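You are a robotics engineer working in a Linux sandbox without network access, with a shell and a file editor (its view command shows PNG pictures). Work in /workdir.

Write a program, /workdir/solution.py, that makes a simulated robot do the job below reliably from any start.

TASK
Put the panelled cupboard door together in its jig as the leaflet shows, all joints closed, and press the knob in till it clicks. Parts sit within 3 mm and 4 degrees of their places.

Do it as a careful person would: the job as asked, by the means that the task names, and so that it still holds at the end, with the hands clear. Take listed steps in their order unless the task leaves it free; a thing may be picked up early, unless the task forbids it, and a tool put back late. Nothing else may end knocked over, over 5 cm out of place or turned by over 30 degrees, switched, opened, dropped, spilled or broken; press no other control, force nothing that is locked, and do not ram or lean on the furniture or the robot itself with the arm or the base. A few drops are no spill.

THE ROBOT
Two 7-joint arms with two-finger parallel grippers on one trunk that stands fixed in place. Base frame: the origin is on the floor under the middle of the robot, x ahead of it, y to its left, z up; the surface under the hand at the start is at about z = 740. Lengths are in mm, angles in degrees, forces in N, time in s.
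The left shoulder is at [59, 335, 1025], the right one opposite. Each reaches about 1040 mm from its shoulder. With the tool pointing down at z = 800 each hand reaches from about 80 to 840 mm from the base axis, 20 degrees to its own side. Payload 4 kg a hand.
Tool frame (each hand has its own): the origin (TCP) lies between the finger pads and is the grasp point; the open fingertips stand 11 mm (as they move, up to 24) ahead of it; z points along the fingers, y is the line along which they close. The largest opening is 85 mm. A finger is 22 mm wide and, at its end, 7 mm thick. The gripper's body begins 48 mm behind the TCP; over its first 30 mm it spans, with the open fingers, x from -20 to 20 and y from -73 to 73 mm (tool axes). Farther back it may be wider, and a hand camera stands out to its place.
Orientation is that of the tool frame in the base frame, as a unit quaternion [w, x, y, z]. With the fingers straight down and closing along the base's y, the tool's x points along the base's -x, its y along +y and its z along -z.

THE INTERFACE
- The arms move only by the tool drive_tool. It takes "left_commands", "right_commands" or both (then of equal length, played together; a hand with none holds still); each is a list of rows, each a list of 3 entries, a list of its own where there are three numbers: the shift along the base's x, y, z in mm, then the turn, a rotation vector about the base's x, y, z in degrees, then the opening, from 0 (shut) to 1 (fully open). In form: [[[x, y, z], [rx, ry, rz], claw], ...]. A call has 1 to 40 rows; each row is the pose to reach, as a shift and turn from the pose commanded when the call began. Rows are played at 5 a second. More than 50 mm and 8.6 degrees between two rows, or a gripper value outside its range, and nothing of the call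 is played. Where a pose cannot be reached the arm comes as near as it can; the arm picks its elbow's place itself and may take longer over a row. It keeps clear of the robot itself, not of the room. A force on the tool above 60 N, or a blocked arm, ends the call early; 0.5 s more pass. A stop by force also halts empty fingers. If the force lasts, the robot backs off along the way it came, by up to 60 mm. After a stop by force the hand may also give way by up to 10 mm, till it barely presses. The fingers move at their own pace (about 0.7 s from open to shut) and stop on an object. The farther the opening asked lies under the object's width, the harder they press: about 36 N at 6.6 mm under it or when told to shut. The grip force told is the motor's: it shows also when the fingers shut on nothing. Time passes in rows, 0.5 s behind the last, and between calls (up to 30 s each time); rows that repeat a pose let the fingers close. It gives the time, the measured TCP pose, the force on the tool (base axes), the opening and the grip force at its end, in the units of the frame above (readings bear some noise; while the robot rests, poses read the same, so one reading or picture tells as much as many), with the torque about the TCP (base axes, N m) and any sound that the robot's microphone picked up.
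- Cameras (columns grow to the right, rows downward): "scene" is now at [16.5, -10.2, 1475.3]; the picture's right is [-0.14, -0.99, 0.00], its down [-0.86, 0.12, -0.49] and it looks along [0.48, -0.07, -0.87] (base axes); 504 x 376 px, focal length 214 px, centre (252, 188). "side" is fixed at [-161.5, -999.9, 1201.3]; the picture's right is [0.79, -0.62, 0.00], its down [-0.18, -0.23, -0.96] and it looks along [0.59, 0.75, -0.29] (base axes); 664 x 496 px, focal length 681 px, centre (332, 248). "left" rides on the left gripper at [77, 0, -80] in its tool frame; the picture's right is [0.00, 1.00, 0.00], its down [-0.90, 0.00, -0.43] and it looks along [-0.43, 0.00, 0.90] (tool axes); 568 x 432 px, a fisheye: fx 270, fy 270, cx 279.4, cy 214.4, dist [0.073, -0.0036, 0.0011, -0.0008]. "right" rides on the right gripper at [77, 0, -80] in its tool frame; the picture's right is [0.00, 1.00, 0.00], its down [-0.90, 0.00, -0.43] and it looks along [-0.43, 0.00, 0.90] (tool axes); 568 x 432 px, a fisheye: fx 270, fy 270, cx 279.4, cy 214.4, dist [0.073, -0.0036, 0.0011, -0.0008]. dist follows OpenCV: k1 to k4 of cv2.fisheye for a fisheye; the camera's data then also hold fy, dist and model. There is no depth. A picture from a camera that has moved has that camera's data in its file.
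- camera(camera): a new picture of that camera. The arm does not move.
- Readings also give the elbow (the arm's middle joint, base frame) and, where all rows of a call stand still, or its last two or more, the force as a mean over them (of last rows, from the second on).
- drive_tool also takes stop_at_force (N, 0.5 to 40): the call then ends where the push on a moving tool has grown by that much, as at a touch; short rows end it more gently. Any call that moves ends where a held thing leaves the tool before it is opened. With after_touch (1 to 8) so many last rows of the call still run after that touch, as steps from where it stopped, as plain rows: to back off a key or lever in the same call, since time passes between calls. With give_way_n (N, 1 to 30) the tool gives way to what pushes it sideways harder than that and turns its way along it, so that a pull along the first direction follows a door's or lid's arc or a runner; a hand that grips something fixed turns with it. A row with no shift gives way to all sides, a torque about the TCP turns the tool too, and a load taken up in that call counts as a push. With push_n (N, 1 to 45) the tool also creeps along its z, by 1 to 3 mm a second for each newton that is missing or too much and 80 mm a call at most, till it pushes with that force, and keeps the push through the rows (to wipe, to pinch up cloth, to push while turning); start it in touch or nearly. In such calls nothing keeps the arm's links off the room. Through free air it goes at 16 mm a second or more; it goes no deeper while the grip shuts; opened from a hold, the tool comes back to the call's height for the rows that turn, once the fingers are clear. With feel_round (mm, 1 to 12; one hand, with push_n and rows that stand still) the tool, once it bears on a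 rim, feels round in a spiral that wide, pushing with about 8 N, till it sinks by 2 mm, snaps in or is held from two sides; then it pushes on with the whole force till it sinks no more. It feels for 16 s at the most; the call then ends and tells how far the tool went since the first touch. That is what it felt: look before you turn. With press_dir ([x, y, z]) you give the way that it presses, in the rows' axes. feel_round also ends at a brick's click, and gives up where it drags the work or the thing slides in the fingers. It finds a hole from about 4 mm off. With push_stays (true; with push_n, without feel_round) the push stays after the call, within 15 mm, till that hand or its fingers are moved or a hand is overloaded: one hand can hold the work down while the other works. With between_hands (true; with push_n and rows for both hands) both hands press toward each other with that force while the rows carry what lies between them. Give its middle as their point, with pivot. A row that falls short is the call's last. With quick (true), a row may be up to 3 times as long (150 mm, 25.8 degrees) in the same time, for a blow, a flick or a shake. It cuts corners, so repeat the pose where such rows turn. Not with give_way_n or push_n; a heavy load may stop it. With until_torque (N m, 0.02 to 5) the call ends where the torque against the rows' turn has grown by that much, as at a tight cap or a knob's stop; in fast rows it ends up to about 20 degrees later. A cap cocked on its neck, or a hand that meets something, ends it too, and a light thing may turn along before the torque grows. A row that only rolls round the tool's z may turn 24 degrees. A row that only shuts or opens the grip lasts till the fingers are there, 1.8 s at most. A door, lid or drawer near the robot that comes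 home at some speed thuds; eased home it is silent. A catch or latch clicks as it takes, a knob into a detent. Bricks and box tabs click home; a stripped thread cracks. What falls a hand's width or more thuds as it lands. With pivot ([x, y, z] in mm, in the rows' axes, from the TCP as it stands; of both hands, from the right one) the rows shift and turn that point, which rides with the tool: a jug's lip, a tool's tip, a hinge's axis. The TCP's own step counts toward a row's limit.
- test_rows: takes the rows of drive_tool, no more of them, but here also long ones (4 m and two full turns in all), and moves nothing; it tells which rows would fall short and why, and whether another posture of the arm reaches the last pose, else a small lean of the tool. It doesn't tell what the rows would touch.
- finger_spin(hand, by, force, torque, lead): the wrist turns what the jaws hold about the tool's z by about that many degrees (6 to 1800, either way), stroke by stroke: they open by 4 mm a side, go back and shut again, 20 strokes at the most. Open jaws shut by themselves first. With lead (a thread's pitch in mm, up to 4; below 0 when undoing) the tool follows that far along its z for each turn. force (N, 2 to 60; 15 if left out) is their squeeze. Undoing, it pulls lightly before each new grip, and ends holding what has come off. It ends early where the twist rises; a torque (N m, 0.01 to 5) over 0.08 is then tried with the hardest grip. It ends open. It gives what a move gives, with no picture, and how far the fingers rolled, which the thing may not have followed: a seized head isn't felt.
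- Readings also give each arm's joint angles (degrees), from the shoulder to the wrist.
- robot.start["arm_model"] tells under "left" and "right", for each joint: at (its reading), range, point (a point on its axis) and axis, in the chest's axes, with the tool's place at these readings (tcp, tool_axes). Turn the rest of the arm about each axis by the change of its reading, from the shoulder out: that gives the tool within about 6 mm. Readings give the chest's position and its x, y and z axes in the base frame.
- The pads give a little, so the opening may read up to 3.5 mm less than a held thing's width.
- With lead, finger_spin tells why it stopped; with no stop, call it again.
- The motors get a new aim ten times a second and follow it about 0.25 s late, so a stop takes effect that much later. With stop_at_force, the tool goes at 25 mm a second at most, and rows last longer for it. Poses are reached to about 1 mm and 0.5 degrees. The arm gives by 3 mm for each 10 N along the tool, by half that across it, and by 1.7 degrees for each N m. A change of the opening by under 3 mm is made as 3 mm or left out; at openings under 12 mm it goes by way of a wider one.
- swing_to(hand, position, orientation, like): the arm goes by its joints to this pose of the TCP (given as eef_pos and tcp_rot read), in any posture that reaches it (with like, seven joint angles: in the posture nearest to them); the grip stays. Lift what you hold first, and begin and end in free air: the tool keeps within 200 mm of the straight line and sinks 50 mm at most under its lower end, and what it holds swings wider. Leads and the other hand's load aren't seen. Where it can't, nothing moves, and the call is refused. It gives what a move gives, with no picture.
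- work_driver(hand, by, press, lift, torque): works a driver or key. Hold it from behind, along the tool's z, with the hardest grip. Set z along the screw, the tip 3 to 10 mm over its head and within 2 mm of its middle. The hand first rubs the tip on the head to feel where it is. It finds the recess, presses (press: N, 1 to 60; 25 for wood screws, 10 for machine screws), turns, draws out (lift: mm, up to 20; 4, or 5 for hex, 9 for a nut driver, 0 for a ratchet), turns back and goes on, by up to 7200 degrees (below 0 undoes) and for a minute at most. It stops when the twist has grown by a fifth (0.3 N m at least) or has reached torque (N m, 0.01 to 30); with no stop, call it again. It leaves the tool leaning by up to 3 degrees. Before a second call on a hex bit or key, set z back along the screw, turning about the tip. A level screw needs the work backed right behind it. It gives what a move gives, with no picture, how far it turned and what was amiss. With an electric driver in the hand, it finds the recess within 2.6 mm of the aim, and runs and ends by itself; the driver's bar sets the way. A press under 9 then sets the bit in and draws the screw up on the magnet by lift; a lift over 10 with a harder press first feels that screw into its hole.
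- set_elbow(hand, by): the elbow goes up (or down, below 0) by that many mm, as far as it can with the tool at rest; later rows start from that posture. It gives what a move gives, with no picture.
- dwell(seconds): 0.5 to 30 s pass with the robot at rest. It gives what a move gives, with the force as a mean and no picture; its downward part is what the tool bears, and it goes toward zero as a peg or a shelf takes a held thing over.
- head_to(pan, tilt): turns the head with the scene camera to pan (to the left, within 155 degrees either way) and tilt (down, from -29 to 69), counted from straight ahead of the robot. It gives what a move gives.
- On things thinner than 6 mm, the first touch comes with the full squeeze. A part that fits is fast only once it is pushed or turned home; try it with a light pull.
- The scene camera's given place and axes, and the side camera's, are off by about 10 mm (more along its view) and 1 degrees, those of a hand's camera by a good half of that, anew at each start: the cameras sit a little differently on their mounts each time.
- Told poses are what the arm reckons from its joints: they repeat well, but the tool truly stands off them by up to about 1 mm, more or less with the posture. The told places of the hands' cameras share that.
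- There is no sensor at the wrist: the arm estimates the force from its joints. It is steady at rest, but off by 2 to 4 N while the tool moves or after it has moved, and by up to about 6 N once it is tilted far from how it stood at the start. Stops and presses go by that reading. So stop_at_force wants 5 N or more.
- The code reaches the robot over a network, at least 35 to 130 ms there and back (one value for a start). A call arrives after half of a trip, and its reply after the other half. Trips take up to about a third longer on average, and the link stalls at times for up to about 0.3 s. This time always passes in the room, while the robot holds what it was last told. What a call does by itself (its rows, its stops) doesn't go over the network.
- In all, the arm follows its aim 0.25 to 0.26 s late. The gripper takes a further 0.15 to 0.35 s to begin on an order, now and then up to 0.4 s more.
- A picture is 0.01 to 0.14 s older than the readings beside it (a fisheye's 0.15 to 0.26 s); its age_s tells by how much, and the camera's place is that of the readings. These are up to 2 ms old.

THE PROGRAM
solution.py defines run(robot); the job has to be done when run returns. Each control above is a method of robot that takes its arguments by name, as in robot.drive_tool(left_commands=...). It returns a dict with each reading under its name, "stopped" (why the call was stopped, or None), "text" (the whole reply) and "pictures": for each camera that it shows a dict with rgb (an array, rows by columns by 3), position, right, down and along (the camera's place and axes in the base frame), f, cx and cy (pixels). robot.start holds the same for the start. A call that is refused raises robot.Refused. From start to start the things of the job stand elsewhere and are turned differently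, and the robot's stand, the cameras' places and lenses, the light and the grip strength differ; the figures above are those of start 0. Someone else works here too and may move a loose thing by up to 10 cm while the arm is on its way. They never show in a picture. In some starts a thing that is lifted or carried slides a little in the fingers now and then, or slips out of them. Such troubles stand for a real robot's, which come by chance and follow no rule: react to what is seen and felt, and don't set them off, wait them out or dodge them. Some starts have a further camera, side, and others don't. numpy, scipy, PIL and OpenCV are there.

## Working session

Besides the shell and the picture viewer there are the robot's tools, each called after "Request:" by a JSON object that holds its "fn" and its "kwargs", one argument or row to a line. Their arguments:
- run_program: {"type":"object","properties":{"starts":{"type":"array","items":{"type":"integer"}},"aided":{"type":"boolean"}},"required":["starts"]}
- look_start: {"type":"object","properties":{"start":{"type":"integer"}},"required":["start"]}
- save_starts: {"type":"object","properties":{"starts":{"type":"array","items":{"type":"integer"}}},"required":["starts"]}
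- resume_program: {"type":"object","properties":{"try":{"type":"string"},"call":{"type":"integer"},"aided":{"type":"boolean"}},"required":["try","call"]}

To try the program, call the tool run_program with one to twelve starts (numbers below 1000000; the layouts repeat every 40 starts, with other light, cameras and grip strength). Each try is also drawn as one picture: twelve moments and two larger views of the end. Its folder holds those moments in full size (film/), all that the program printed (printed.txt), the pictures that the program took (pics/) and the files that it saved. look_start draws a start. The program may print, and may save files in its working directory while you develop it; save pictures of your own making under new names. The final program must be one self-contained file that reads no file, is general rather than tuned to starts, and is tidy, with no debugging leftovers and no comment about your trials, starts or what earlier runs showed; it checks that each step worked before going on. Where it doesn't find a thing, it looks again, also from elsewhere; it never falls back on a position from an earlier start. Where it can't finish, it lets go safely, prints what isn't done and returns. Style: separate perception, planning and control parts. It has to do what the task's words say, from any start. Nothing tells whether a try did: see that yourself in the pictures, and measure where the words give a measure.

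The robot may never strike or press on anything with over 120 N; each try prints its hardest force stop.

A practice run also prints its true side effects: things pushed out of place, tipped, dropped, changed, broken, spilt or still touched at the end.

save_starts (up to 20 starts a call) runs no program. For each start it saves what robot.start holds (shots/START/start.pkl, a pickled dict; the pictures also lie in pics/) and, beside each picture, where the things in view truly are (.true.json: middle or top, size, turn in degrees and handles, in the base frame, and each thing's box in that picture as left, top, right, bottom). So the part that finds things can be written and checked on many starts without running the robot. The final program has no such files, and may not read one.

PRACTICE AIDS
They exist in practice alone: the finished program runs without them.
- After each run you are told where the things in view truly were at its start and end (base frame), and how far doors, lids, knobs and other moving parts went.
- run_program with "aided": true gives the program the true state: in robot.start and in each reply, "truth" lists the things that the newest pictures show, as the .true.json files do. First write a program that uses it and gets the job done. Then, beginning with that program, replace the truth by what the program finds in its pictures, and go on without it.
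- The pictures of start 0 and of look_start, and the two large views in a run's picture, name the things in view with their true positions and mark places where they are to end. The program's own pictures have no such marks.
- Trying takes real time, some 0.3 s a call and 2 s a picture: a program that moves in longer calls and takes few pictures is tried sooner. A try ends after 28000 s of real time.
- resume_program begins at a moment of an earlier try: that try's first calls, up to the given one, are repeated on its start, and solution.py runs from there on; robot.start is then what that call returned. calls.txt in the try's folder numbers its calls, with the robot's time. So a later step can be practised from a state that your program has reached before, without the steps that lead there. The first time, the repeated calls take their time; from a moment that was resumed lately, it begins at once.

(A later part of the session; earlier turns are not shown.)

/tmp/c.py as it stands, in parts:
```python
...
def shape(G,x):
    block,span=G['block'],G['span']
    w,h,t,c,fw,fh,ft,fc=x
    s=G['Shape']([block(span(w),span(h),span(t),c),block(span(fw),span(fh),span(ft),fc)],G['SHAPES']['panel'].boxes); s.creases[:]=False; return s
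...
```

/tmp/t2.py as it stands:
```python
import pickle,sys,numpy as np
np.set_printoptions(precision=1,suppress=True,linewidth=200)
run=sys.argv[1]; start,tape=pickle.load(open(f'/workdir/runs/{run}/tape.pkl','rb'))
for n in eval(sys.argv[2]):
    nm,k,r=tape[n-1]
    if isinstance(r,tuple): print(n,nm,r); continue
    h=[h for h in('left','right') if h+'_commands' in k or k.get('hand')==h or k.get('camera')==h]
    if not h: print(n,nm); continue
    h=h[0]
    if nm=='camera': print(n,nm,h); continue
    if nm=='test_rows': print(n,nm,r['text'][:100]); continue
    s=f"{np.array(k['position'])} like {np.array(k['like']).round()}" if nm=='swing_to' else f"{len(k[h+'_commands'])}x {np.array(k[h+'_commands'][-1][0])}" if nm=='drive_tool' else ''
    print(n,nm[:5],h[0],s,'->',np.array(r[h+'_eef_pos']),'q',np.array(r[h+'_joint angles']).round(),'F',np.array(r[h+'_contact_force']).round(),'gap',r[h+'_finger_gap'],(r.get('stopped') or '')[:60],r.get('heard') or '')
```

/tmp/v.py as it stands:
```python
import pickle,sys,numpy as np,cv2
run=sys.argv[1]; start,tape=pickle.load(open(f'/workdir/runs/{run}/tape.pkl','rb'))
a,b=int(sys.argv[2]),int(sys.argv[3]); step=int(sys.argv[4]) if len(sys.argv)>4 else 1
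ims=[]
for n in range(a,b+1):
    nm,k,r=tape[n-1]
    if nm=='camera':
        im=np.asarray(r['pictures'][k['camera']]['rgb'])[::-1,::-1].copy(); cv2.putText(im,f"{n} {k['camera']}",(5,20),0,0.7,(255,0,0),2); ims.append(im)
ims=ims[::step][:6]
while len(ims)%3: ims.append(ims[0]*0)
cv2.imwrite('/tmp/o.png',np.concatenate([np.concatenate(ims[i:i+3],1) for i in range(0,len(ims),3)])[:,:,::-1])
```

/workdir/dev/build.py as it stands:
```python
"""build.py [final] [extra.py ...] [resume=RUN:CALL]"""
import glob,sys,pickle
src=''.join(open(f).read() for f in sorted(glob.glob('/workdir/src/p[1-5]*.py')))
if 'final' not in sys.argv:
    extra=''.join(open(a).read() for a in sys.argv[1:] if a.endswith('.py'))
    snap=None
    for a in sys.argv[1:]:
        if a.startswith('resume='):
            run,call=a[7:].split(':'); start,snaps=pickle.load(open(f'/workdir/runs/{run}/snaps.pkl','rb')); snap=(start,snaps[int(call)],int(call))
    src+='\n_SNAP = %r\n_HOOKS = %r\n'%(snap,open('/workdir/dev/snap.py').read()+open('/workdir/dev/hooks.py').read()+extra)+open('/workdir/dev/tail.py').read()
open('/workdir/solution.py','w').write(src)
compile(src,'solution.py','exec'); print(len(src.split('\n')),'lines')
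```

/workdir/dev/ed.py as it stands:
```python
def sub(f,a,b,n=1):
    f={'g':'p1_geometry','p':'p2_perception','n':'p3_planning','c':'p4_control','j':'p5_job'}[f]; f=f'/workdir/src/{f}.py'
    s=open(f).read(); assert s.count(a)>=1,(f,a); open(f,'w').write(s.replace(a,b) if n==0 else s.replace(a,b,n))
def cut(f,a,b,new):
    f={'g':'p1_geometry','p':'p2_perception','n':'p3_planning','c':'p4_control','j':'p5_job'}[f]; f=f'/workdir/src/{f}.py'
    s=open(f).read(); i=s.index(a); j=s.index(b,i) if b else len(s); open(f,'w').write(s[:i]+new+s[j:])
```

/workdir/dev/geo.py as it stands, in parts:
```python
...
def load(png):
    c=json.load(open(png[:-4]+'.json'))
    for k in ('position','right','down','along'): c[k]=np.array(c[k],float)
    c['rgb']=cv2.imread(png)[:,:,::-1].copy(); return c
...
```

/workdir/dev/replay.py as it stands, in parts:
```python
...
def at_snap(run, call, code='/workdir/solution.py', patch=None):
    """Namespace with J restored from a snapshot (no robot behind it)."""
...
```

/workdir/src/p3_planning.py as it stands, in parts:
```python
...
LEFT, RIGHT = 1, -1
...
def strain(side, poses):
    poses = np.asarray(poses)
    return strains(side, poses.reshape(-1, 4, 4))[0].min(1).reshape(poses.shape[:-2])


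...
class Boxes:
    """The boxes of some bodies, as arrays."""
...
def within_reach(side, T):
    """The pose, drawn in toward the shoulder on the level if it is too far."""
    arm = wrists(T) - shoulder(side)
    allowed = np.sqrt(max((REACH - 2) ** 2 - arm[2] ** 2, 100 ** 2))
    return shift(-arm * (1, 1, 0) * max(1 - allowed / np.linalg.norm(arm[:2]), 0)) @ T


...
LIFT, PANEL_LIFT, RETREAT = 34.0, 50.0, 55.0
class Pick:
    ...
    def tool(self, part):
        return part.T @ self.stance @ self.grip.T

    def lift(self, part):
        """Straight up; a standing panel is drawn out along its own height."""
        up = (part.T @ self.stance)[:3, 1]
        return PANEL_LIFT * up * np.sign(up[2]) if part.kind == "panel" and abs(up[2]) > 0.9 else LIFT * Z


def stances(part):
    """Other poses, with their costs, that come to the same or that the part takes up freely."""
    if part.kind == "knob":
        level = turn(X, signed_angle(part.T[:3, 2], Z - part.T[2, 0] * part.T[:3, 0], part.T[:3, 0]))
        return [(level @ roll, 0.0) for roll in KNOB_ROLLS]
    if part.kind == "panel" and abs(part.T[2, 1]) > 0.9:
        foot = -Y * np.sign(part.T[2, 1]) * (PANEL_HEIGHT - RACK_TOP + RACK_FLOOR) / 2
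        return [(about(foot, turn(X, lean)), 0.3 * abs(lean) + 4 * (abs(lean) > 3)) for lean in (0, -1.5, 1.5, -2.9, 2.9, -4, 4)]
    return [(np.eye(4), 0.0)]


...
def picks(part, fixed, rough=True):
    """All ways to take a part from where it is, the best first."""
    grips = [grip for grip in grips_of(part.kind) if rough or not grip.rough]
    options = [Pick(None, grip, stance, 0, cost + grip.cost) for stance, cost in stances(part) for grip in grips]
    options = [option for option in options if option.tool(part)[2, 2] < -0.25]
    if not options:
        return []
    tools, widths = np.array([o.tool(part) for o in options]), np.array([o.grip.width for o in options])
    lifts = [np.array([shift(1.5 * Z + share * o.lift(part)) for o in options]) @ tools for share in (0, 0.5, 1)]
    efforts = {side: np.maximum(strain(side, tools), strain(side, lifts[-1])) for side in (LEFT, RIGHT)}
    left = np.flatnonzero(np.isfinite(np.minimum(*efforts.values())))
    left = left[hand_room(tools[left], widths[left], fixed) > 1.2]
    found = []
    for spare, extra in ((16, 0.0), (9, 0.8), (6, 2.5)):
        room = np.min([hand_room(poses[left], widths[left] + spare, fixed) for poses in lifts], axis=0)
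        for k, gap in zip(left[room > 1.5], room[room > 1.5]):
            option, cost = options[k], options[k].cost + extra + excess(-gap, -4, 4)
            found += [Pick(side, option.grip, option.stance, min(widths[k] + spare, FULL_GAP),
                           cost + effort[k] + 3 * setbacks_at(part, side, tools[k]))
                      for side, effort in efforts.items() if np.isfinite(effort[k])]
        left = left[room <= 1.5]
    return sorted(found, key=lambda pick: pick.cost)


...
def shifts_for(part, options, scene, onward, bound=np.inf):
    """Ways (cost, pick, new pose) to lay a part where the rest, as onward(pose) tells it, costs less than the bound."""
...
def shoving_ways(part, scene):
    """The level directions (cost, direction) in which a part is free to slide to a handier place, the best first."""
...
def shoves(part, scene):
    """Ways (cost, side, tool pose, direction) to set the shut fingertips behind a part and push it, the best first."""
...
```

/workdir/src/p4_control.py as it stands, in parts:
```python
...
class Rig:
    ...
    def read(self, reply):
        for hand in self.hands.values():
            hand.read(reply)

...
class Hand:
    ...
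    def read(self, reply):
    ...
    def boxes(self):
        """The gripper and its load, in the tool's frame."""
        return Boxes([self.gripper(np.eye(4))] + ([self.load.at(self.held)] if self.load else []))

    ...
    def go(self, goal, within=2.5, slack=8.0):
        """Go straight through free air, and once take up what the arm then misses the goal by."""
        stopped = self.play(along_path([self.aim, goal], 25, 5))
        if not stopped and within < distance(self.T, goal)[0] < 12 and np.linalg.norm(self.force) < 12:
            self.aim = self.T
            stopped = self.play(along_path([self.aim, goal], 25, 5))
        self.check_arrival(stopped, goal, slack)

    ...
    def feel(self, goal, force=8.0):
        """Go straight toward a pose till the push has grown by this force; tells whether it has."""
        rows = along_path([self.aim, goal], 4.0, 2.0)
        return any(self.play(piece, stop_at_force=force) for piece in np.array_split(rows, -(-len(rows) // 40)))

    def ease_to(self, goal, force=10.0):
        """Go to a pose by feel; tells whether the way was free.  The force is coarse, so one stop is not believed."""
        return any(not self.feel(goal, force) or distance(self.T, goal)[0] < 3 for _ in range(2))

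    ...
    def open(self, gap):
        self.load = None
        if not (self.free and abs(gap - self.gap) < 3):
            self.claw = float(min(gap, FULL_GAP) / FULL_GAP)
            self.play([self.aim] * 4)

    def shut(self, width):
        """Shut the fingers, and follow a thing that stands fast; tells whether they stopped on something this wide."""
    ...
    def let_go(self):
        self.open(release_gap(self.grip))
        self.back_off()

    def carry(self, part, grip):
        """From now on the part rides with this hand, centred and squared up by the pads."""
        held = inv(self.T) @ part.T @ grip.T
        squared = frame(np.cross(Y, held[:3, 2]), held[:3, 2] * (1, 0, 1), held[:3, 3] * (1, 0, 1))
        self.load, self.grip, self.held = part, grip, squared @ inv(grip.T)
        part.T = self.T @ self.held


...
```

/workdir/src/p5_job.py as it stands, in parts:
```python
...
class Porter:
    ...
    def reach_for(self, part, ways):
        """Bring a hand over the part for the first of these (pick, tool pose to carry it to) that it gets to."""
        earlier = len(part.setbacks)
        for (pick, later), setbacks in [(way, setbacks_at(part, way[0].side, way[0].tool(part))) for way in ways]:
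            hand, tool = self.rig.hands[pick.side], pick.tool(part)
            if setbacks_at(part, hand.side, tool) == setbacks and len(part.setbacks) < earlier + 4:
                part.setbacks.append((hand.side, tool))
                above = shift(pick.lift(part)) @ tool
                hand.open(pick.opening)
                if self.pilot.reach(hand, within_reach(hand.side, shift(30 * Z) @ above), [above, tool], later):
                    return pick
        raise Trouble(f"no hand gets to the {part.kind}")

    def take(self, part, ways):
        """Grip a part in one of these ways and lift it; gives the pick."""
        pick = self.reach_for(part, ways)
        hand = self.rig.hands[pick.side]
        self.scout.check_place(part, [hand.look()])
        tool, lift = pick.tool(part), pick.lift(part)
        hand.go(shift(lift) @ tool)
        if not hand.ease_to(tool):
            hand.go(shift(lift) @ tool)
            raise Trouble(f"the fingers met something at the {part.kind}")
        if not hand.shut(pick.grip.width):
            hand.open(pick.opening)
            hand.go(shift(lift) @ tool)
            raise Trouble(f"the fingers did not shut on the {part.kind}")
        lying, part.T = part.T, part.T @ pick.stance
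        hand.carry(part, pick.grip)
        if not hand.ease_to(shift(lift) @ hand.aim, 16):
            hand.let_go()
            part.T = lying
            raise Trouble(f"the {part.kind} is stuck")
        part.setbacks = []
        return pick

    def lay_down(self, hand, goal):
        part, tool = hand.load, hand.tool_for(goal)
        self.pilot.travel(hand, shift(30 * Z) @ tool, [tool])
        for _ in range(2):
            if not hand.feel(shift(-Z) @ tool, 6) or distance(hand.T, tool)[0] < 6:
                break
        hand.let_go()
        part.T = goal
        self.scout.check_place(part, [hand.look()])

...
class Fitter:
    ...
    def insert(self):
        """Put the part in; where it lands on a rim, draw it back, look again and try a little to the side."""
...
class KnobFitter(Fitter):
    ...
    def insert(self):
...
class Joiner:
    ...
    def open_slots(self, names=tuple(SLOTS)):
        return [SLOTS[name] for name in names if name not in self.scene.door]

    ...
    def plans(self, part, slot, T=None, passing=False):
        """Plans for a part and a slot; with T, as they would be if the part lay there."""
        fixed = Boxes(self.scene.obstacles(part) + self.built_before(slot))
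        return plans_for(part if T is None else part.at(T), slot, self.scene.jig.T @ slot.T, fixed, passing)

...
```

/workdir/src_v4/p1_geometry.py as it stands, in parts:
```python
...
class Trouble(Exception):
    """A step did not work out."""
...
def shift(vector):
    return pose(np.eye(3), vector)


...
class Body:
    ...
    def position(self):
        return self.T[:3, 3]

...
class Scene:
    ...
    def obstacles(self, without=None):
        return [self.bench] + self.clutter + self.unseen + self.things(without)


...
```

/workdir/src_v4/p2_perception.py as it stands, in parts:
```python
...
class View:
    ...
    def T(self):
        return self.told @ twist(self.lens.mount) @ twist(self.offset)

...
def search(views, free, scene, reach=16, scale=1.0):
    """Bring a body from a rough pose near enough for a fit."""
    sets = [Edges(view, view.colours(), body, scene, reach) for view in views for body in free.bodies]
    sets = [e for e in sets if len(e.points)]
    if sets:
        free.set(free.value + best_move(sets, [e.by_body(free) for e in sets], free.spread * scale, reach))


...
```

```bash
cd /workdir; cut -c1-200 runs/024_start66/log.txt; python /tmp/t2.py 024_start66 "range(9,22)" | cut -c1-220
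```

```text
[  0] TAKE panel [ 782.56 -364.23  808.49] -1 cost 1.4 toolz [ 0.05 -0.   -1.  ] w 14 open 30 
[  8]   place [0. 0. 0.] [0. 0. 0.] match 0.55 127
[ 10]   feel right (10.0,) False went [  3.1   0.3 -50.6] left [-0.18  0.11  0.33] F [-0.3  0.5  0.5]
[ 11]   shut right 14.0 14.0 [2.  0.8 0.8]
[ 12]   feel right (16,) True went [-0.7 -0.2  0.8] left [-2.7   0.34 48.96] F [3.  0.9 0. ]
[ 13]   feel right (16,) True went [-0.2  0.2  0.8] left [-2.5   0.14 48.16] F [ 2.4  1.3 -1.6]
[ 15] TROUBLE the panel is stuck (last fit 0.55 127)
[ 26] cpu 1 clock [586.6] pics 1
9 drive r 2x [  2.1  -0.1 -30. ] -> [ 774.6 -364.6  901.6] q [ -6.  67. -19.  20.  18.  90. -91.] F [0. 1. 0.] gap 30.0  
10 drive r 13x [  2.7  -0.  -49.9] -> [ 777.7 -364.3  851. ] q [ -7.  69. -19.  27.  18.  83. -92.] F [-0.  0.  0.] gap 30.0  
11 drive r 5x [0. 0. 0.] -> [ 778.2 -364.3  851.5] q [ -7.  69. -19.  27.  18.  83. -92.] F [2. 1. 1.] gap 14.0  
12 drive r 13x [-2.7  0.  49.9] -> [ 777.5 -364.5  852.3] q [ -7.  68. -18.  27.  17.  83. -92.] F [3. 1. 0.] gap 14.0 stopped in row 7 (right hand): the force on the tool changed 
13 drive r 13x [-2.7  0.  49. ] -> [ 777.3 -364.3  853.1] q [ -6.  68. -18.  27.  17.  83. -91.] F [ 2.  1. -2.] gap 14.0 stopped in row 7 (right hand): the force on the tool changed 
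14 drive r 4x [0. 0. 0.] -> [ 777.3 -364.3  853.1] q [ -6.  68. -18.  27.  17.  83. -91.] F [-1.  1.  0.] gap 24.1  
15 drive r 3x [-3.   0.  54.9] -> [ 774.1 -364.1  907.9] q [ -6.  67. -18.  19.  16.  91. -90.] F [-1.  0.  0.] gap 24.1  
16 test_rows every row is in reach
17 drive l 1x [-9.2 22.2  6.9] -> [689.9  83.3 929.6] q [-17.  56. -23.  91.  95. -50.  17.] F [ 0. -1. -1.] gap 85.2  
18 swing l [797.4 281.4 987.4] like [-30.  47. -33.  92.  76. -19.  47.] -> [797.3 282.1 987.6] q [-30.  46. -32.  92.  75. -20.  46.] F [1. 1. 3.] gap 85.2  
19 swing l [ 681.9  512.8 1021.1] like [-50.  32. -48.  94.  47.  26.  91.] -> [ 681.9  512.5 1020.9] q [-50.  32. -48.  94.  47.  26.  92.] F [1. 1. 3.] gap 85.2  
20 swing l [ 400.  480. 1050.] like [-73.  16. -64.  96.  15.  77. 141.] -> [ 400.2  480.6 1050.1] q [-71.  19. -63.  94.  17.  77. 141.] F [ 3. -0. -0.] gap 85.2  
21 test_rows every row is in reach
```

```bash
cd /workdir; cat > /tmp/r.py <<'E'
import pickle,glob,re,numpy as np
from scipy.spatial.transform import Rotation as R
np.set_printoptions(precision=1,suppress=True,linewidth=200)
for f in sorted(glob.glob('runs/0[12]*/log.txt')):
    L=open(f).read().split('\n')
    hits=[i for i,l in enumerate(L) if re.search(r'TAKE panel \[ *7[3-9]',l)]
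    if not hits: continue
    start,tape=pickle.load(open(f.replace('log.txt','tape.pkl'),'rb'))
    for i in hits:
        s=[l for l in L[i:i+14] if 'shut right 14' in l]
        if not s: continue
        n=int(s[0][1:s[0].index(']')])
        o=[]
        for k in (n-1,n,n+1):
            r=tape[k-1][2]; w,x,y,z=r['right_tcp_rot']; M=R.from_quat([x,y,z,w]).as_matrix()
            o.append(f"{np.array(r['right_eef_pos'])} lean {np.degrees(np.arcsin(M[0,2]/np.hypot(M[0,2],M[2,2]))):.1f} yaw {np.degrees(M[1,1]*np.sign(M[0,1])):.1f} T{np.array(r['right_torque'])[1]:.2f}")
        print(f[5:16],L[i][17:26],' | '.join(o[:2]),'dz %.0f'%(tape[n][2]['right_eef_pos'][2]-tape[n-1][2]['right_eef_pos'][2]))
E
python /tmp/r.py
```

```text
020_start46 [ 732.96  [ 732.9 -319.1  850.6] lean 0.1 yaw -0.1 T-0.05 | [ 732.8 -319.   850.6] lean 0.1 yaw -0.1 T-0.07 dz 50
021_start48 [ 732.85  [ 732.6 -217.2  846.9] lean -0.0 yaw -0.2 T-0.12 | [ 732.7 -217.2  846.7] lean 0.2 yaw -0.3 T-0.20 dz 50
021_start48 [ 733.21  [ 733.  -217.6  846.8] lean -0.3 yaw 0.2 T-0.31 | [ 733.1 -217.6  847. ] lean -0.3 yaw 0.2 T-0.33 dz 50
021_start54 [ 733.28  [ 733.  -273.8  848.5] lean 0.0 yaw -0.1 T-0.08 | [ 733.1 -273.9  849. ] lean 0.0 yaw -0.1 T-0.09 dz 51
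021_start55 [ 732.91  [ 733.  -274.2  848.7] lean -0.1 yaw -0.1 T0.00 | [ 733.2 -274.3  849.9] lean -0.1 yaw -0.1 T0.04 dz 49
021_start56 [ 782.49  [ 778.7 -268.3  851. ] lean 2.1 yaw -0.4 T0.14 | [ 779.1 -267.5  851. ] lean 2.2 yaw -0.2 T0.10 dz 50
021_start61 [ 733.14  [ 733.1 -273.9  849.4] lean 0.3 yaw -0.4 T0.01 | [ 733.  -273.9  849.7] lean 0.3 yaw -0.4 T0.03 dz 49
022_start65 [ 783.12  [ 775.5 -353.8  849.4] lean 3.9 yaw -0.2 T0.21 | [ 777.2 -353.8  850.1] lean 4.2 yaw -0.0 T0.20 dz 1
022_start65 [ 780.23  [ 775.3 -353.9  852.6] lean 4.1 yaw -0.0 T0.18 | [ 776.7 -353.6  853.3] lean 4.3 yaw 0.1 T0.14 dz 1
022_start65 [ 779.94  [ 774.8 -353.5  856.4] lean 4.1 yaw -0.0 T0.06 | [ 776.  -353.4  857. ] lean 4.3 yaw 0.1 T-0.11 dz 1
022_start65 [ 783.15  [ 775.6 -353.5  848.7] lean 4.1 yaw 0.0 T0.20 | [ 777.  -353.4  850.6] lean 4.2 yaw 0.1 T0.02 dz 1
022_start65 [ 780.35  [ 775.  -354.6  852.5] lean 4.1 yaw 0.1 T-0.16 | [ 776.6 -354.5  853.3] lean 4.4 yaw 0.3 T-0.12 dz 1
022_start65 [ 779.9   [ 774.6 -354.3  856.1] lean 3.8 yaw -0.3 T0.00 | [ 776.2 -354.1  856.7] lean 4.0 yaw -0.2 T-0.07 dz 1
022_start65 [ 782.29  [ 777.8 -353.5  849. ] lean 3.2 yaw -0.1 T0.09 | [ 778.2 -353.3  849.2] lean 3.4 yaw -0.1 T-0.06 dz 1
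022_start66 [ 782.56  [ 775.1 -354.1  849. ] lean 4.0 yaw -0.4 T-0.07 | [ 776.7 -354.   849.5] lean 4.2 yaw -0.2 T-0.14 dz 1
022_start66 [ 780.07  [ 778.4 -355.   853.2] lean 2.5 yaw 0.3 T0.05 | [ 778.8 -354.1  852.7] lean 2.3 yaw -0.2 T0.04 dz 46
022_start67 [ 732.26  [ 732.5 -358.9  850.6] lean -0.2 yaw -0.0 T0.17 | [ 732.4 -358.9  851.3] lean -0.2 yaw -0.0 T0.31 dz 50
024_start66 [ 782.56  [ 777.7 -364.3  851. ] lean 3.0 yaw -0.0 T-0.25 | [ 778.2 -364.3  851.5] lean 3.2 yaw -0.0 T-0.35 dz 1
```

```bash
cd /workdir; sed -n 8,90p src/p3_planning.py; sed -n 160,192p src/p3_planning.py
```

```text
LEFT, RIGHT = 1, -1
SHOULDER = np.array([60.0, 335.0, 1025.0])
UPPER_ARM, FOREARM, WRIST_TO_TCP = 420.8, 314.4, 309.4
REACH = 731.0
JOINT_LIMITS = np.array([168, 120, 168, 141, 168, 113, 168])
BENT_WRIST = 14.0  # a swing cannot end with the wrist straighter than this
SWIVELS, BENDS = np.array(list(itertools.product(range(-40, 81, 15), (1, -1))), float).T


def shoulder(side):
    return SHOULDER * (1, side, 1)


def wrists(poses):
    return poses[..., :3, 3] - WRIST_TO_TCP * poses[..., :3, 2]


def signed_angle(a, b, axis):
    return np.degrees(np.arctan2((np.cross(a, b) * axis).sum(-1), (a * b).sum(-1)))


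def postures(side, poses):
    """Joint angles for each pose, swivel of the elbow and bend of the wrist, and how far each wrist is out."""
    mirror = np.array([1.0, side, 1.0])
    along, across = (poses[:, None, :3, 2] * mirror), -side * poses[:, None, :3, 1] * mirror
    wrist = (wrists(poses) * mirror - SHOULDER)[:, None]
    reach, line = np.linalg.norm(wrist, axis=-1, keepdims=True), unit(wrist)
    foot = (UPPER_ARM ** 2 - FOREARM ** 2 + reach ** 2) / (2 * reach)
    up, angles = unit(Z - line[..., 2:] * line), np.radians(SWIVELS)[:, None]
    elbow = foot * line + np.sqrt(np.maximum(UPPER_ARM ** 2 - foot ** 2, 1)) * (
        np.cos(angles) * up + np.sin(angles) * np.cross(up, line))
    upper, fore = unit(elbow), unit(wrist - elbow)
    second, fourth = unit(np.cross(Z, upper)), unit(np.cross(upper, fore))
    sixth = unit(np.cross(fore, along)) * BENDS[:, None]
    joints = [(Y, second, -Z), (Z, upper, second), (second, fourth, upper), (upper, fore, fourth),
              (fourth, sixth, fore), (fore, along, sixth), (sixth, across, along)]
    return np.stack([signed_angle(*joint) for joint in joints], -1), reach[:, 0, 0]


def excess(value, start, scale):
    return (np.maximum(value - start, 0) / scale) ** 2


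def strains(side, poses):
    """How awkward each pose is in each posture; infinite where it is out of reach."""
    joints, reach = postures(side, poses)
    q = np.abs(joints)
    cost = (excess(reach, 690, 45)[:, None] + excess(q[..., 3], 125, 15) + excess(q[..., 5], 95, 20)
            + excess(q[..., [0, 2, 4]], 125, 40).sum(-1) + 0.6 * excess(-q[..., 5], -25, 20)
            + excess(q[..., 6], 145, 30) + 0.5 * ((SWIVELS - 20) / 50) ** 2)
    wrist = wrists(poses)
    cost += (excess(-wrist[:, 0], -260, 45) * (side * wrist[:, 1] < 330) + excess(-side * wrist[:, 1], 0, 160))[:, None]
    return np.where((reach > REACH)[:, None] | (q > JOINT_LIMITS).any(-1), np.inf, cost), joints


def strain(side, poses):
    poses = np.asarray(poses)
    return strains(side, poses.reshape(-1, 4, 4))[0].min(1).reshape(poses.shape[:-2])


def wrist_flips(a, b):
    return a[..., 5] * b[..., 5] < 0


def best_postures(side, poses, now, laden=False, later=None):
    """Postures at the first pose from which the further ones are easily reached, the best first.

    A laden wrist is loath to bend the other way, now or when it carries its load to a later pose.
    """
    cost, joints = strains(side, np.asarray(poses))
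    wraps = (np.abs(np.diff(joints, axis=0)) > 150).any((0, 2))
    first = joints[0]
    cost = cost.max(0) + 5 * wraps + np.linalg.norm(first - now, axis=1) / (200 if laden else 400)
    cost += 4 * laden * wrist_flips(first, now) + np.where(np.abs(first[:, 5]) < BENT_WRIST, np.inf, 0)
    if later is not None:
        effort, ends = strains(side, later[None])
        onward = effort + np.linalg.norm(ends - first[:, None], axis=-1) / 200 + 4 * wrist_flips(ends, first[:, None])
        cost += np.minimum(onward.min(1), 20)
    return [first[k] for k in np.argsort(cost) if np.isfinite(cost[k])]


class Chain:

FREE_AIR = 32.0
LEVERS = np.array([11.0, 12.0, 8.0, 9.0, 5.0, 6.0, 2.5])  # about how far a degree of each joint moves a load
TRUNK = [obstacle("robot", np.eye(4), (-200, 140), span(130), (0, 1560)),
         obstacle("robot", np.eye(4), (-200, 125), span(400), (0, 1060))]


def home(side):
    return shift((400, 480 * side, 1050)) @ turn(Z, 45 * side) @ DOWN


def within_reach(side, T):
    """The pose, drawn in toward the shoulder on the level if it is too far."""
    arm = wrists(T) - shoulder(side)
    allowed = np.sqrt(max((REACH - 2) ** 2 - arm[2] ** 2, 100 ** 2))
    return shift(-arm * (1, 1, 0) * max(1 - allowed / np.linalg.norm(arm[:2]), 0)) @ T


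def way_out(side, T, carried, fixed):
    """The end of a short, clear, straight move from T into free air; T itself if it is there already."""
    room = clearance(T, carried, fixed, FREE_AIR)[0]
    best = (room, T)
    for length, direction in itertools.product((25, 50, 80, 120), (Z, -T[:3, 2], -X, unit(Z - X), unit(Z + side * Y))):
        if best[0] >= FREE_AIR:
            break
        poses = sweep(T, direction * length, 8)
        rooms = clearance(poses, carried, fixed, FREE_AIR)
        if rooms.min() > min(room - 1.5, 12) and rooms[-1] > best[0] + 2 and np.isfinite(strain(side, poses[-1])):
            best = (rooms[-1], poses[-1])
    return best[1]


class Airway:
```

```bash
cd /workdir; cat > /tmp/e.py <<'E'
import sys; sys.path.insert(0,'/workdir/dev')
from ed import *
sub('n','''0.3 * abs(lean) + 4 * (abs(lean) > 3)) for lean in (0, -1.5, 1.5, -2.9, 2.9, -4, 4)]''','''0.4 * abs(lean)) for lean in (0, -1.2, 1.2, -2.1, 2.1)]''')
sub('n','''        return PANEL_LIFT * up * np.sign(up[2]) if part.kind == "panel" and abs(up[2]) > 0.9 else LIFT * Z
''','''        return PANEL_LIFT * up * np.sign(up[2]) if part.kind == "panel" and abs(up[2]) > 0.9 else LIFT * Z

    def above(self, part):
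        return within_reach(self.side, shift(self.lift(part)) @ self.tool(part))
''')
sub('n','''for share in (0, 0.5, 1)]
    efforts = {side: np.maximum(strain(side, tools), strain(side, lifts[-1])) for side in (LEFT, RIGHT)}''','''for share in (0, 0.35, 0.7, 1)]
    efforts = {side: np.maximum(strain(side, tools), strain(side, lifts[1])) for side in (LEFT, RIGHT)}''')
sub('j','''                above = shift(pick.lift(part)) @ tool
''','''                above = pick.above(part)
''')
cut('j','''        tool, lift = pick.tool(part), pick.lift(part)
''','''    def lay_down(''','''        tool, lift, above = pick.tool(part), pick.lift(part), pick.above(part)
        hand.go(above)
        if not (hand.ease_to(tool) and hand.shut(pick.grip.width)):
            hand.open(pick.opening)
            hand.go(above)
            raise Trouble(f"the fingers did not get hold of the {part.kind}")
        lying, part.T = part.T, part.T @ pick.stance
        hand.carry(part, pick.grip)
        if hand.feel(shift(0.35 * lift) @ hand.aim, 12) or hand.T[2, 3] < tool[2, 3] + 0.2 * lift[2]:
            hand.let_go()
            part.T = lying
            raise Trouble(f"the {part.kind} is stuck")
        hand.go(above)
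        part.setbacks = []
        return pick

''')
E
python /tmp/e.py; python dev/build.py dev/x_flat.py resume=022_start66:321
```

```text
2968 lines
```

Request:
{"fn": "resume_program", "kwargs": {
  "try": "022_start66",
  "call": 321,
  "aided": true
}}

```text
start 66: the program ran to its end; ended at 828 s after 174 calls; force stops 0; side effects: none; picture: runs/025_start66/film.png
truly, at the start (base frame, mm): plain oak stile middle [665.0, 241.0, 750.0], turned 9.0 degrees; drilled oak stile middle [654.0, 152.0, 750.0], turned 1.0 degrees; oak end rail middle [572.0, -122.0, 750.0], turned -89.0 degrees; oak end rail middle [587.0, -361.0, 750.0], turned -66.0 degrees; oak double grooved rail middle [547.0, -260.0, 750.0], turned 108.0 degrees; raised ash panel middle [713.0, -365.0, 808.0], turned -90.0 degrees; raised ash panel middle [783.0, -365.0, 808.0], turned -90.0 degrees; turned walnut knob middle [485.0, -32.0, 751.0], turned 92.0 degrees
truly, at the end (base frame, mm): 
Not done: right panel, top stile, knob.
```

```bash
cd /workdir; grep -v "post\|no way" runs/025_start66/log.txt | cut -c1-210
```

```text
[  0] TAKE panel [ 782.56 -364.23  808.49] -1 cost 1.3 toolz [ 0.02 -0.   -1.  ] w 14 open 30 
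[  8]   place [0. 0. 0.] [0. 0. 0.] match 0.65 114
[ 10]   feel right (10.0,) False went [  8.2   0.  -49.6] left [ 0.58 -0.   -0.16] F [-0.5  0.9 -0.2]
[ 11]   shut right 14.0 14.0 [-0.4  0.9 -0.4]
[ 12]   feel right (12,) False went [ 0.3 -0.2 17.3] left [-0.25  0.41 -0.26] F [-0.3 -0.1 -1.4]
[ 13]   taken option 0 gap 14.0 [ -5.  70. -18.  14.  17.  96. -90.]
[ 13] spot [ 528.26 -195.18  747.  ]
[ 18]   snap 339
[ 84]     presence panel [ 520. -197.  748.] 0.96
[ 84]     presence panel [ 520. -197.  748.] 0.96
[ 84]     presence panel [ 520. -197.  748.] 0.95
[ 84]     presence panel [ 520. -197.  748.] 0.95
[ 84]     presence panel [ 520. -197.  748.] 0.95
[ 84]     presence panel [ 520. -197.  748.] 0.95
[ 84]     presence panel [ 520. -197.  748.] 0.96
[ 84]     presence panel [ 520. -197.  748.] 0.96
[ 84] STRAY panel [ 552.06 -195.54] (array([ 520.42, -196.88,  747.94]), array([0., 0., 1.]))
[ 84]   stock drilled stile [653.27 151.82 750.  ] [ 1.    0.02 -0.  ] [-0.02  1.    0.  ]
[ 84]   stock knob [479.06 -40.24 753.79] [ 0.51  0.82 -0.25] [-0.85  0.53  0.04]
[ 84]   stock panel [ 520.42 -196.88  747.94] [0.02 1.   0.  ] [-1.    0.02  0.  ]
[ 84]   clutter [([675.0, -545.0], [176.0, 86.0, 24.0]), ([547.0, 30.0], [21.0, 20.0, 24.0]), ([975.0, -193.0], [32.0, 4.0, 24.0])]
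[ 84] truth [([718.0, -24.0, 842.0], -90.0, 90), ([521.0, -197.0, 747.0], -91.0, 180)]
[ 84]   snap 405
[ 84] opts 40 [(np.float64(4.0), 72.0), (np.float64(4.0), 72.0), (np.float64(4.0), 72.0), (np.float64(4.0), 72.0)]
[ 91] match 0.7051069628673662 [ 520.76 -196.07  747.94] [([718.0, -24.0, 842.0], -90.0, 90), ([521.0, -197.0, 747.0], -91.0, 180)]
[ 93]   feel right (10.0,) False went [  0.    0.4 -34.5] left [-0.08 -0.68  0.88] F [-0.4 -0.9  0.4]
[ 93] at [ 520.9 -195.4  765.8] [-0.4 -0.9  0.4] 84.8
[ 96]   shut right 72.0 72.0 [-0.1 -0.9  0.4]
[ 96] VARIANT 0 85 0 shut True 72.0 [ 521.3 -195.7  767. ] [-0.1 -0.9  0.4]
[101] lifted gap 72.0 [([718.0, -24.0, 842.0], -90.0, 90), ([521.0, -195.0, 772.0], -91.0, 180)]
[102]   feel right (6,) False went [ -0.1   0.  -23.9] left [ 0.22 -0.28  0.38] F [-0.6 -0.2 -1.2]
[104] opts 40 [(np.float64(4.0), 72.0), (np.float64(4.0), 72.0), (np.float64(5.0), 72.0), (np.float64(5.0), 72.0)]
[111] match 0.659560797978551 [ 521.06 -196.49  747.94] [([718.0, -24.0, 842.0], -90.0, 90), ([521.0, -196.0, 747.0], -91.0, 180)]
[114]   feel right (10.0,) False went [  0.2   0.4 -33.9] left [ 0.32 -0.3   0.08] F [ 0.6 -0.8 -0.3]
[114] at [ 520.8 -196.2  766.6] [ 0.6 -0.8 -0.3] 80.0
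[118]   shut right 72.0 72.0 [-0.4 -0.4  2.3]
[118] VARIANT 0 80 1.5 shut True 72.0 [ 521.3 -196.5  766. ] [-0.4 -0.4  2.3]
[123] lifted gap 72.0 [([718.0, -24.0, 842.0], -90.0, 90), ([521.0, -196.0, 773.0], -91.0, 180)]
[124]   feel right (6,) False went [ -0.3   0.1 -24. ] left [ 0.32 -0.    0.28] F [-0.9  0.   0.5]
[126] opts 40 [(np.float64(4.0), 72.0), (np.float64(4.0), 72.0), (np.float64(5.0), 72.0), (np.float64(5.0), 72.0)]
[133] match 0.7868054150245121 [ 520.09 -195.49  747.94] [([718.0, -24.0, 842.0], -90.0, 90), ([520.0, -196.0, 747.0], -91.0, 180)]
[135]   feel right (10.0,) False went [ -0.1  -0.4 -34. ] left [0.35 0.4  0.28] F [ 0.  -0.6  0.4]
[135] at [ 519.8 -195.9  766.4] [ 0.  -0.6  0.4] 85.0
[136]   feel right (6,) True went [ 0.1 -0.1 -5.8] left [ 0.25  0.5  -7.92] F [-0.6  0.7  1.5]
[137] pressed [ 520.  -195.9  760.7] [-0.3  0.8  1. ]
[141]   shut right 72.0 72.0 [-0.5 -2.4 14.8]
[141] VARIANT 6 85 0 shut True 72.0 [ 521.7 -194.9  765.6] [-0.5 -2.4 14.8]
[147] lifted gap 72.0 [([718.0, -24.0, 842.0], -90.0, 90), ([519.0, -195.0, 773.0], -91.0, 180)]
[148]   feel right (6,) False went [  0.1   0.  -24.2] left [ 0.55 -0.3   0.28] F [-1.  -0.6  0.1]
[150] opts 40 [(np.float64(4.0), 72.0), (np.float64(4.0), 72.0), (np.float64(5.0), 72.0), (np.float64(5.0), 72.0)]
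[157] match 0.6191245099153889 [ 519.42 -196.06  747.94] [([718.0, -24.0, 842.0], -90.0, 90), ([519.0, -195.0, 747.0], -91.0, 180)]
[160]   feel right (10.0,) False went [  0.8  -0.1 -34.1] left [-0.01 -0.17  0.38] F [-0.3 -0.1  0. ]
[160] at [ 519.5 -195.9  766.3] [-0.3 -0.1  0. ] 80.0
[161]   feel right (6,) True went [-0.1  0.1 -3.6] left [  0.09  -0.27 -10.02] F [-0.7  0.5 -0.6]
[162] pressed [ 519.6 -195.9  762.7] [-1.   0.8  0.1]
[164]   shut right 72.0 72.0 [-0.5 -0.8  6. ]
[164] VARIANT 6 80 0 shut True 72.0 [ 520.5 -195.9  765.7] [-0.5 -0.8  6. ]
[169] lifted gap 72.0 [([718.0, -24.0, 842.0], -90.0, 90), ([518.0, -196.0, 772.0], -91.0, 180)]
[170]   feel right (6,) False went [  0.2  -0.1 -23.8] left [0.19 0.03 0.48] F [ 0.5  0.8 -0.1]
[174] cpu 17 clock [828.1] pics 30
```

```bash
cd /workdir; n=$(grep -n "DROP panel" runs/022_start62/log.txt | head -1 | cut -d: -f1); tail -n +$n runs/022_start62/log.txt | grep -E "DROP|TROUBLE|STRAY panel|TAKE|LAY|SHOVE|stock panel|feel|place|shut|snap" | cut -c1-170 | head -40
```

```text
[874] DROP panel [ 658.26 -214.96  904.38] [-5.8  19.14 44.94]
[876] TROUBLE the panel slipped out of the right hand (last fit 0.52 192)
[877]   snap 877
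[935] STRAY panel [ 658.26 -214.96] (array([ 696.48, -213.02,  811.36]), array([-0.03, -0.81,  0.59]))
[935]   stock panel [ 733.7  -214.21  808.48] [-0. -1.  0.] [-0.01  0.    1.  ]
[935]   stock panel [ 696.48 -213.02  811.36] [ 0.02  1.   -0.03] [-0.59 -0.02 -0.81]
[935]   snap 935
[935] TAKE panel [ 696.48 -213.02  811.36] -1 cost 4.0 toolz [ 0.81 -0.03 -0.59] w 72 open 85 
[941]   place [-0.96 -0.34  0.38] [-0.67 -0.89 -3.15] match 0.66 151
[943]   feel right (10.0,) False went [  0.4  -0.6 -33.5] left [-0.23 -0.19 -0.06] F [0.  2.4 2.2]
[945]   shut right 72.0 0.0 [-4.4  1.   1.5]
[947] TROUBLE the fingers did not shut on the panel (last fit 0.66 151)
[947]   snap 947
[975]   stock panel [ 733.7  -214.21  808.48] [-0. -1.  0.] [-0.01  0.    1.  ]
[975]   stock panel [ 695.51 -213.36  811.74] [ 0.07  1.   -0.05] [-0.58  0.   -0.82]
[975]   snap 975
[975] TAKE panel [ 695.51 -213.36  811.74] -1 cost 4.0 toolz [ 0.81 -0.08 -0.58] w 72 open 85 
[980]   place [ 0.03  0.26 -1.06] [0.45 0.14 1.11] match 0.67 187
[982]   feel right (10.0,) False went [  0.2  -0.3 -33.9] left [-0.2   0.09 -0.37] F [ 1.1  1.2 -0.2]
[984]   shut right 72.0 0.0 [-4.   1.2  2.8]
[986] TROUBLE the fingers did not shut on the panel (last fit 0.67 187)
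[986]   snap 986
[1015]   stock panel [ 733.7  -214.21  808.48] [-0. -1.  0.] [-0.01  0.    1.  ]
[1015]   stock panel [ 695.54 -213.1   810.68] [ 0.05  1.   -0.04] [-0.58 -0.   -0.81]
[1015]   snap 1015
[1015] TAKE panel [ 695.54 -213.1   810.68] 1 cost 5.4 toolz [ 0.81 -0.06 -0.58] w 72 open 85 
[1020]   place [ 1.83 -4.63  1.03] [-0.19  0.3  -0.5 ] match 0.66 176
[1022]   feel left (10.0,) False went [ -0.5  -0.2 -33.5] left [0.29 0.03 0.04] F [-0.4  1.1  1.6]
[1023]   shut left 72.0 0.0 [-13.5   6.7  11.4]
[1025] TROUBLE the fingers did not shut on the panel (last fit 0.66 176)
[1025]   snap 1025
[1077] STRAY panel [ 697.37 -217.73] (array([ 696.22, -243.27,  810.38]), array([-0.  , -0.82,  0.58]))
[1077]   stock panel [ 733.7  -214.21  808.48] [-0. -1.  0.] [-0.01  0.    1.  ]
[1077]   stock panel [ 696.22 -243.27  810.38] [ 0.  1. -0.] [-0.58  0.   -0.82]
[1077]   snap 1077
[1077] TAKE panel [ 696.22 -243.27  810.38] -1 cost 4.0 toolz [ 0.82 -0.   -0.58] w 72 open 85 
[1083] TROUBLE the panel is not where it should be (last fit 0.50 153)
[1083]   snap 1083
[1142] STRAY panel [ 696.22 -243.27] (array([ 696.37, -243.47,  810.49]), array([ 0.  ,  0.82, -0.57]))
[1142]   stock panel [ 733.7  -214.21  808.48] [-0. -1.  0.] [-0.01  0.    1.  ]
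```

```bash
cd /workdir; python - <<'E'
import pickle,numpy as np
start,tape=pickle.load(open(f'runs/022_start62/tape.pkl','rb'))
for n in (941,980,1020):
    for x in tape[n-1][2]['truth']:
        if 'panel' in x['name']: print(n,x)
E
python /tmp/t2.py 022_start62 "range(940,948)" | cut -c1-200;  python /tmp/v.py 022_start62 915 945
```

```text
941 {'name': 'raised ash panel', 'centre': [696.0, -215.0, 810.0], 'size': [106.0, 121.0, 14.0], 'yaw': -90.0, 'tilt': 55, 'foot_top_z': [757.0, 864.0]}
941 {'name': 'raised ash panel', 'centre': [735.0, -215.0, 808.0], 'size': [106.0, 121.0, 14.0], 'yaw': -90.0, 'tilt': 88, 'foot_top_z': [748.0, 869.0]}
980 {'name': 'raised ash panel', 'centre': [696.0, -214.0, 810.0], 'size': [106.0, 121.0, 14.0], 'yaw': -90.0, 'tilt': 55, 'foot_top_z': [757.0, 864.0]}
980 {'name': 'raised ash panel', 'centre': [735.0, -215.0, 808.0], 'size': [106.0, 121.0, 14.0], 'yaw': -90.0, 'tilt': 88, 'foot_top_z': [748.0, 869.0]}
1020 {'name': 'raised ash panel', 'centre': [696.0, -220.0, 810.0], 'size': [106.0, 121.0, 14.0], 'yaw': -90.0, 'tilt': 55, 'foot_top_z': [757.0, 864.0]}
1020 {'name': 'raised ash panel', 'centre': [735.0, -215.0, 808.0], 'size': [106.0, 121.0, 14.0], 'yaw': -90.0, 'tilt': 88, 'foot_top_z': [748.0, 869.0]}
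940 dwell
941 camera right
942 drive r 2x [ -1.1   0.6 -29.9] -> [ 680.1 -211.   856.1] q [  3.  47. -26. 116. -45. -50.  37.] F [-0.  1. -1.] gap 85.3  
943 drive r 9x [  0.   0. -34.] -> [ 680.5 -211.6  822.6] q [  3.  52. -25. 116. -41. -53.  33.] F [0. 2. 2.] gap 85.3  
944 drive r 5x [0. 0. 0.] -> [ 672.5 -214.1  829.8] q [  3.  51. -26. 117. -42. -53.  33.] F [-4.  1.  2.] gap 0.0 stopped in row 1 (right hand): the held thing left the tool; 
945 dwell
946 drive r 4x [0. 0. 0.] -> [ 672.6 -214.1  829.4] q [  3.  51. -25. 117. -42. -53.  33.] F [-0.  2. -1.] gap 84.8  
947 drive r 2x [ 7.8  2.3 26.7] -> [ 681.8 -211.5  855.2] q [  4.  47. -25. 116. -45. -49.  36.] F [ 0.  0. -1.] gap 84.8  
```

View /tmp/o.png

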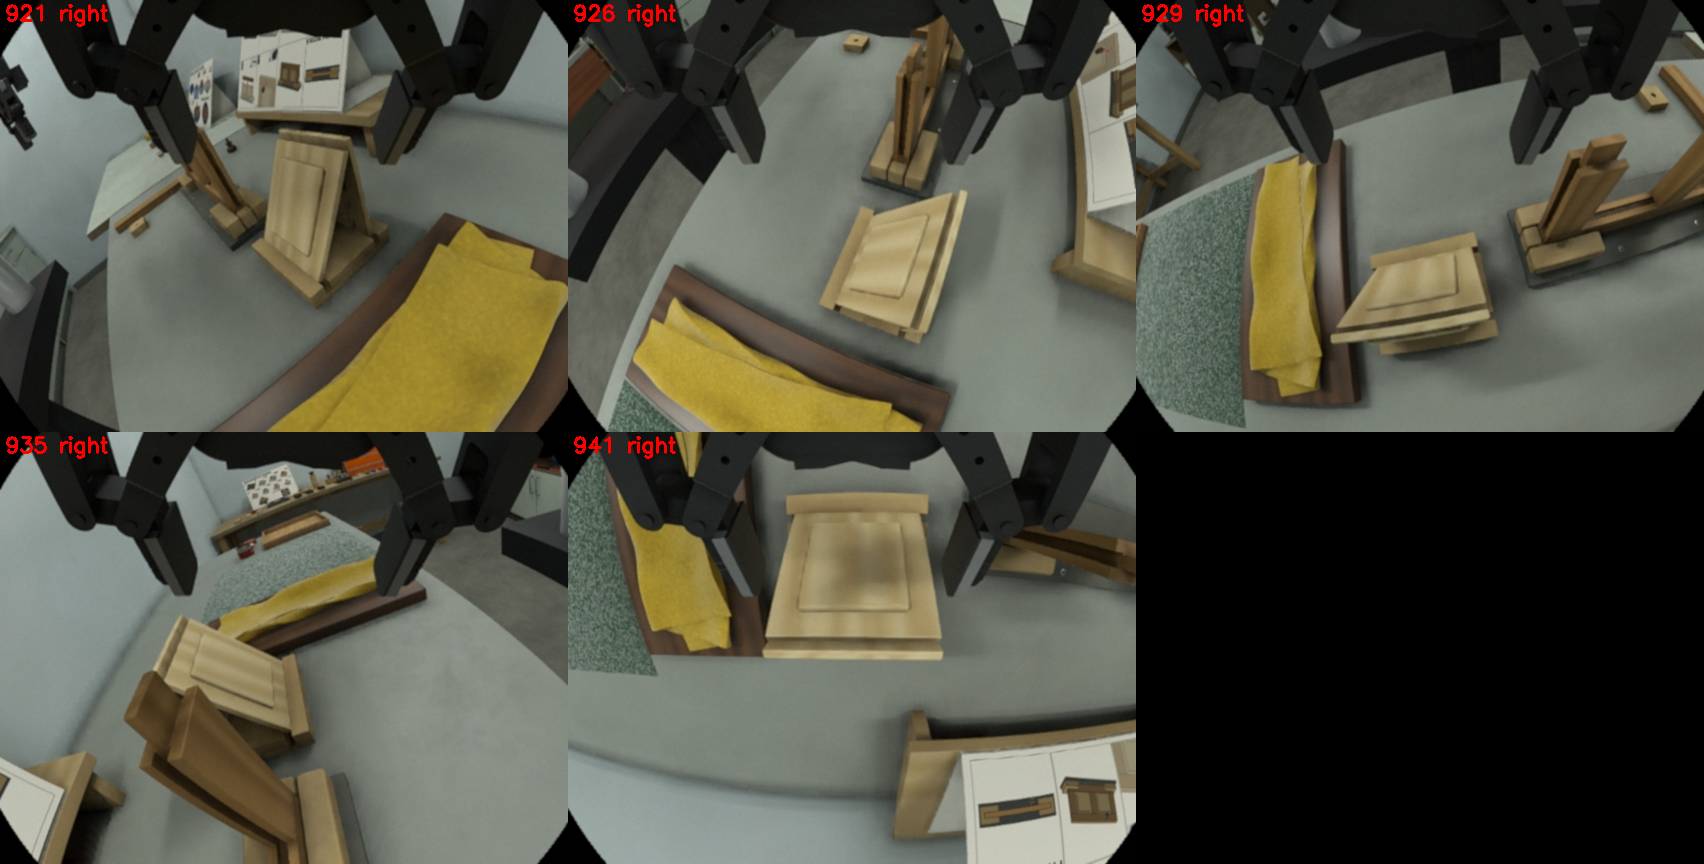

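```bash
cd /workdir; grep -E "stock panel|snap" runs/022_start66/log.txt | tail -12 | head -6 | cut -c1-150; cat dev/replay.py | head -50; cat > /tmp/k2.py <<'E'
import sys; sys.path.insert(0,'/workdir/dev')
from replay import *
G=at_snap(sys.argv[1],int(sys.argv[2])); globals().update(G)
sc=J.scene
for p in sc.loose:
    if p.kind.endswith(sys.argv[3]):
        o=picks(p,Boxes(sc.obstacles(p))); print(p.kind,p.position,p.T[:3,0],p.T[:3,2],len(o),[(round(x.cost,1),x.grip.width,x.side,x.tool(p)[:3,2].round(2)) for x in o[:3]])
        for s in J.open_slots():
            if s.kind==p.kind: print(s.name,[round(x.cost,1) for x in J.plans(p,s)[:2]],[round(x.cost,1) for x in J.plans(p,s,passing=True)[:2]])
        print('shifts',[(round(c,1),g[:3,3]) for c,_,g in shifts_for(p,o,sc,lambda T:0)[:2]] if o else None)
        print('ways',[(round(c,1),w) for c,w in shoving_ways(p,sc)[:4]]); print('shoves',len(shoves(p,sc)))
print([(b.kind,b.position.round(),b.shape.boxes[0,1].round()) for b in sc.clutter+sc.unseen])
E
```

```text
[506]   stock panel [ 968.6  -230.25  766.79] [-0.8  -0.09  0.6 ] [-0.08  1.    0.04]
[506]   snap 506
[533]   stock panel [ 968.6  -230.25  766.79] [-0.8  -0.09  0.6 ] [-0.08  1.    0.04]
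[533]   snap 533
[558]   stock panel [ 968.6  -230.25  766.79] [-0.8  -0.09  0.6 ] [-0.08  1.    0.04]
[558]   snap 558
"""replay(run_dir, upto) -> namespace, joiner : replays a tape through the run's own solution.py"""
import pickle, os, sys
class Stop(BaseException): pass
class Player:
    class Refused(Exception): pass
    def __init__(s, start, tape, upto): s.start, s.tape, s.upto, s.n = start, tape, upto, 0
    def __getattr__(s, name):
        def f(**kw):
            if s.n >= s.upto or s.n >= len(s.tape): raise Stop()
            nm, k, rep = s.tape[s.n]; s.n += 1
            if nm != name: raise RuntimeError(f'tape diverged at {s.n}: {nm} vs {name}')
            if isinstance(rep, tuple): raise s.Refused(rep[1])
            return rep
        return f
def replay(run, upto=10**9, code=None, patch=None):
    os.environ['REPLAY'] = '1'
    G = {'__name__': 'sol'}
    exec(compile(open(code or f'/workdir/runs/{run}/solution.py').read(), 'sol', 'exec'), G)
    for line in open('/workdir/dev/dbg.py').read().split('\n')[:0]: pass
    exec('\n'.join(l for l in open('/workdir/dev/dbg.py').read().split('\n') if not l.startswith('for _f in')), G)
    if patch: exec(patch, G)
    start, tape = pickle.load(open(f'/workdir/runs/{run}/tape.pkl', 'rb'))
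    rec = G['_Rec'](Player(start, tape, upto)); J = G['Joiner'](rec)
    G['J'] = J; G['TAPE'] = tape
    try: J.work()
    except Stop: pass
    except G['Trouble'] as e: print('trouble', e)
    return G
def at_snap(run, call, code='/workdir/solution.py', patch=None):
    """Namespace with J restored from a snapshot (no robot behind it)."""
    os.environ['REPLAY'] = '1'
    G = {'__name__': 'sol'}
    exec(compile(open(code).read(), 'sol', 'exec'), G)
    exec('\n'.join(l for l in open('/workdir/dev/dbg.py').read().split('\n') if not l.startswith('for _f in')), G)
    if patch: exec(patch, G)
    start, tape = pickle.load(open(f'/workdir/runs/{run}/tape.pkl', 'rb')); st, snaps = pickle.load(open(f'/workdir/runs/{run}/snaps.pkl', 'rb'))
    real = [i for i, t in enumerate(tape) if not isinstance(t[2], tuple)]
    J = G['Joiner'](Player(st, tape, 0)); G['_restore'](J.rig, J.scene, snaps[call]); k = real[call-1]
    J.rig.read(next(t[2] for t in tape[k::-1] if isinstance(t[2], dict) and 'left_eef_pos' in t[2]))
    G['J'], G['TAPE'], G['K'] = J, tape, k+1
    return G
def views_between(G, a, b):
    """Views of the tape's entries a..b (log numbering), with J's lenses."""
    J, out = G['J'], []
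    keep = {s: (h.load, h.held) for s, h in J.rig.hands.items()}
    for n, (nm, k, rep) in enumerate(G['TAPE'][:b], 1):
        if isinstance(rep, tuple): continue
        if 'left_eef_pos' in rep and n >= a - 3: J.rig.read(rep)
        if nm == 'camera' and n >= a:
            h = J.rig.hands[1 if k['camera'] == 'left' else -1]
```

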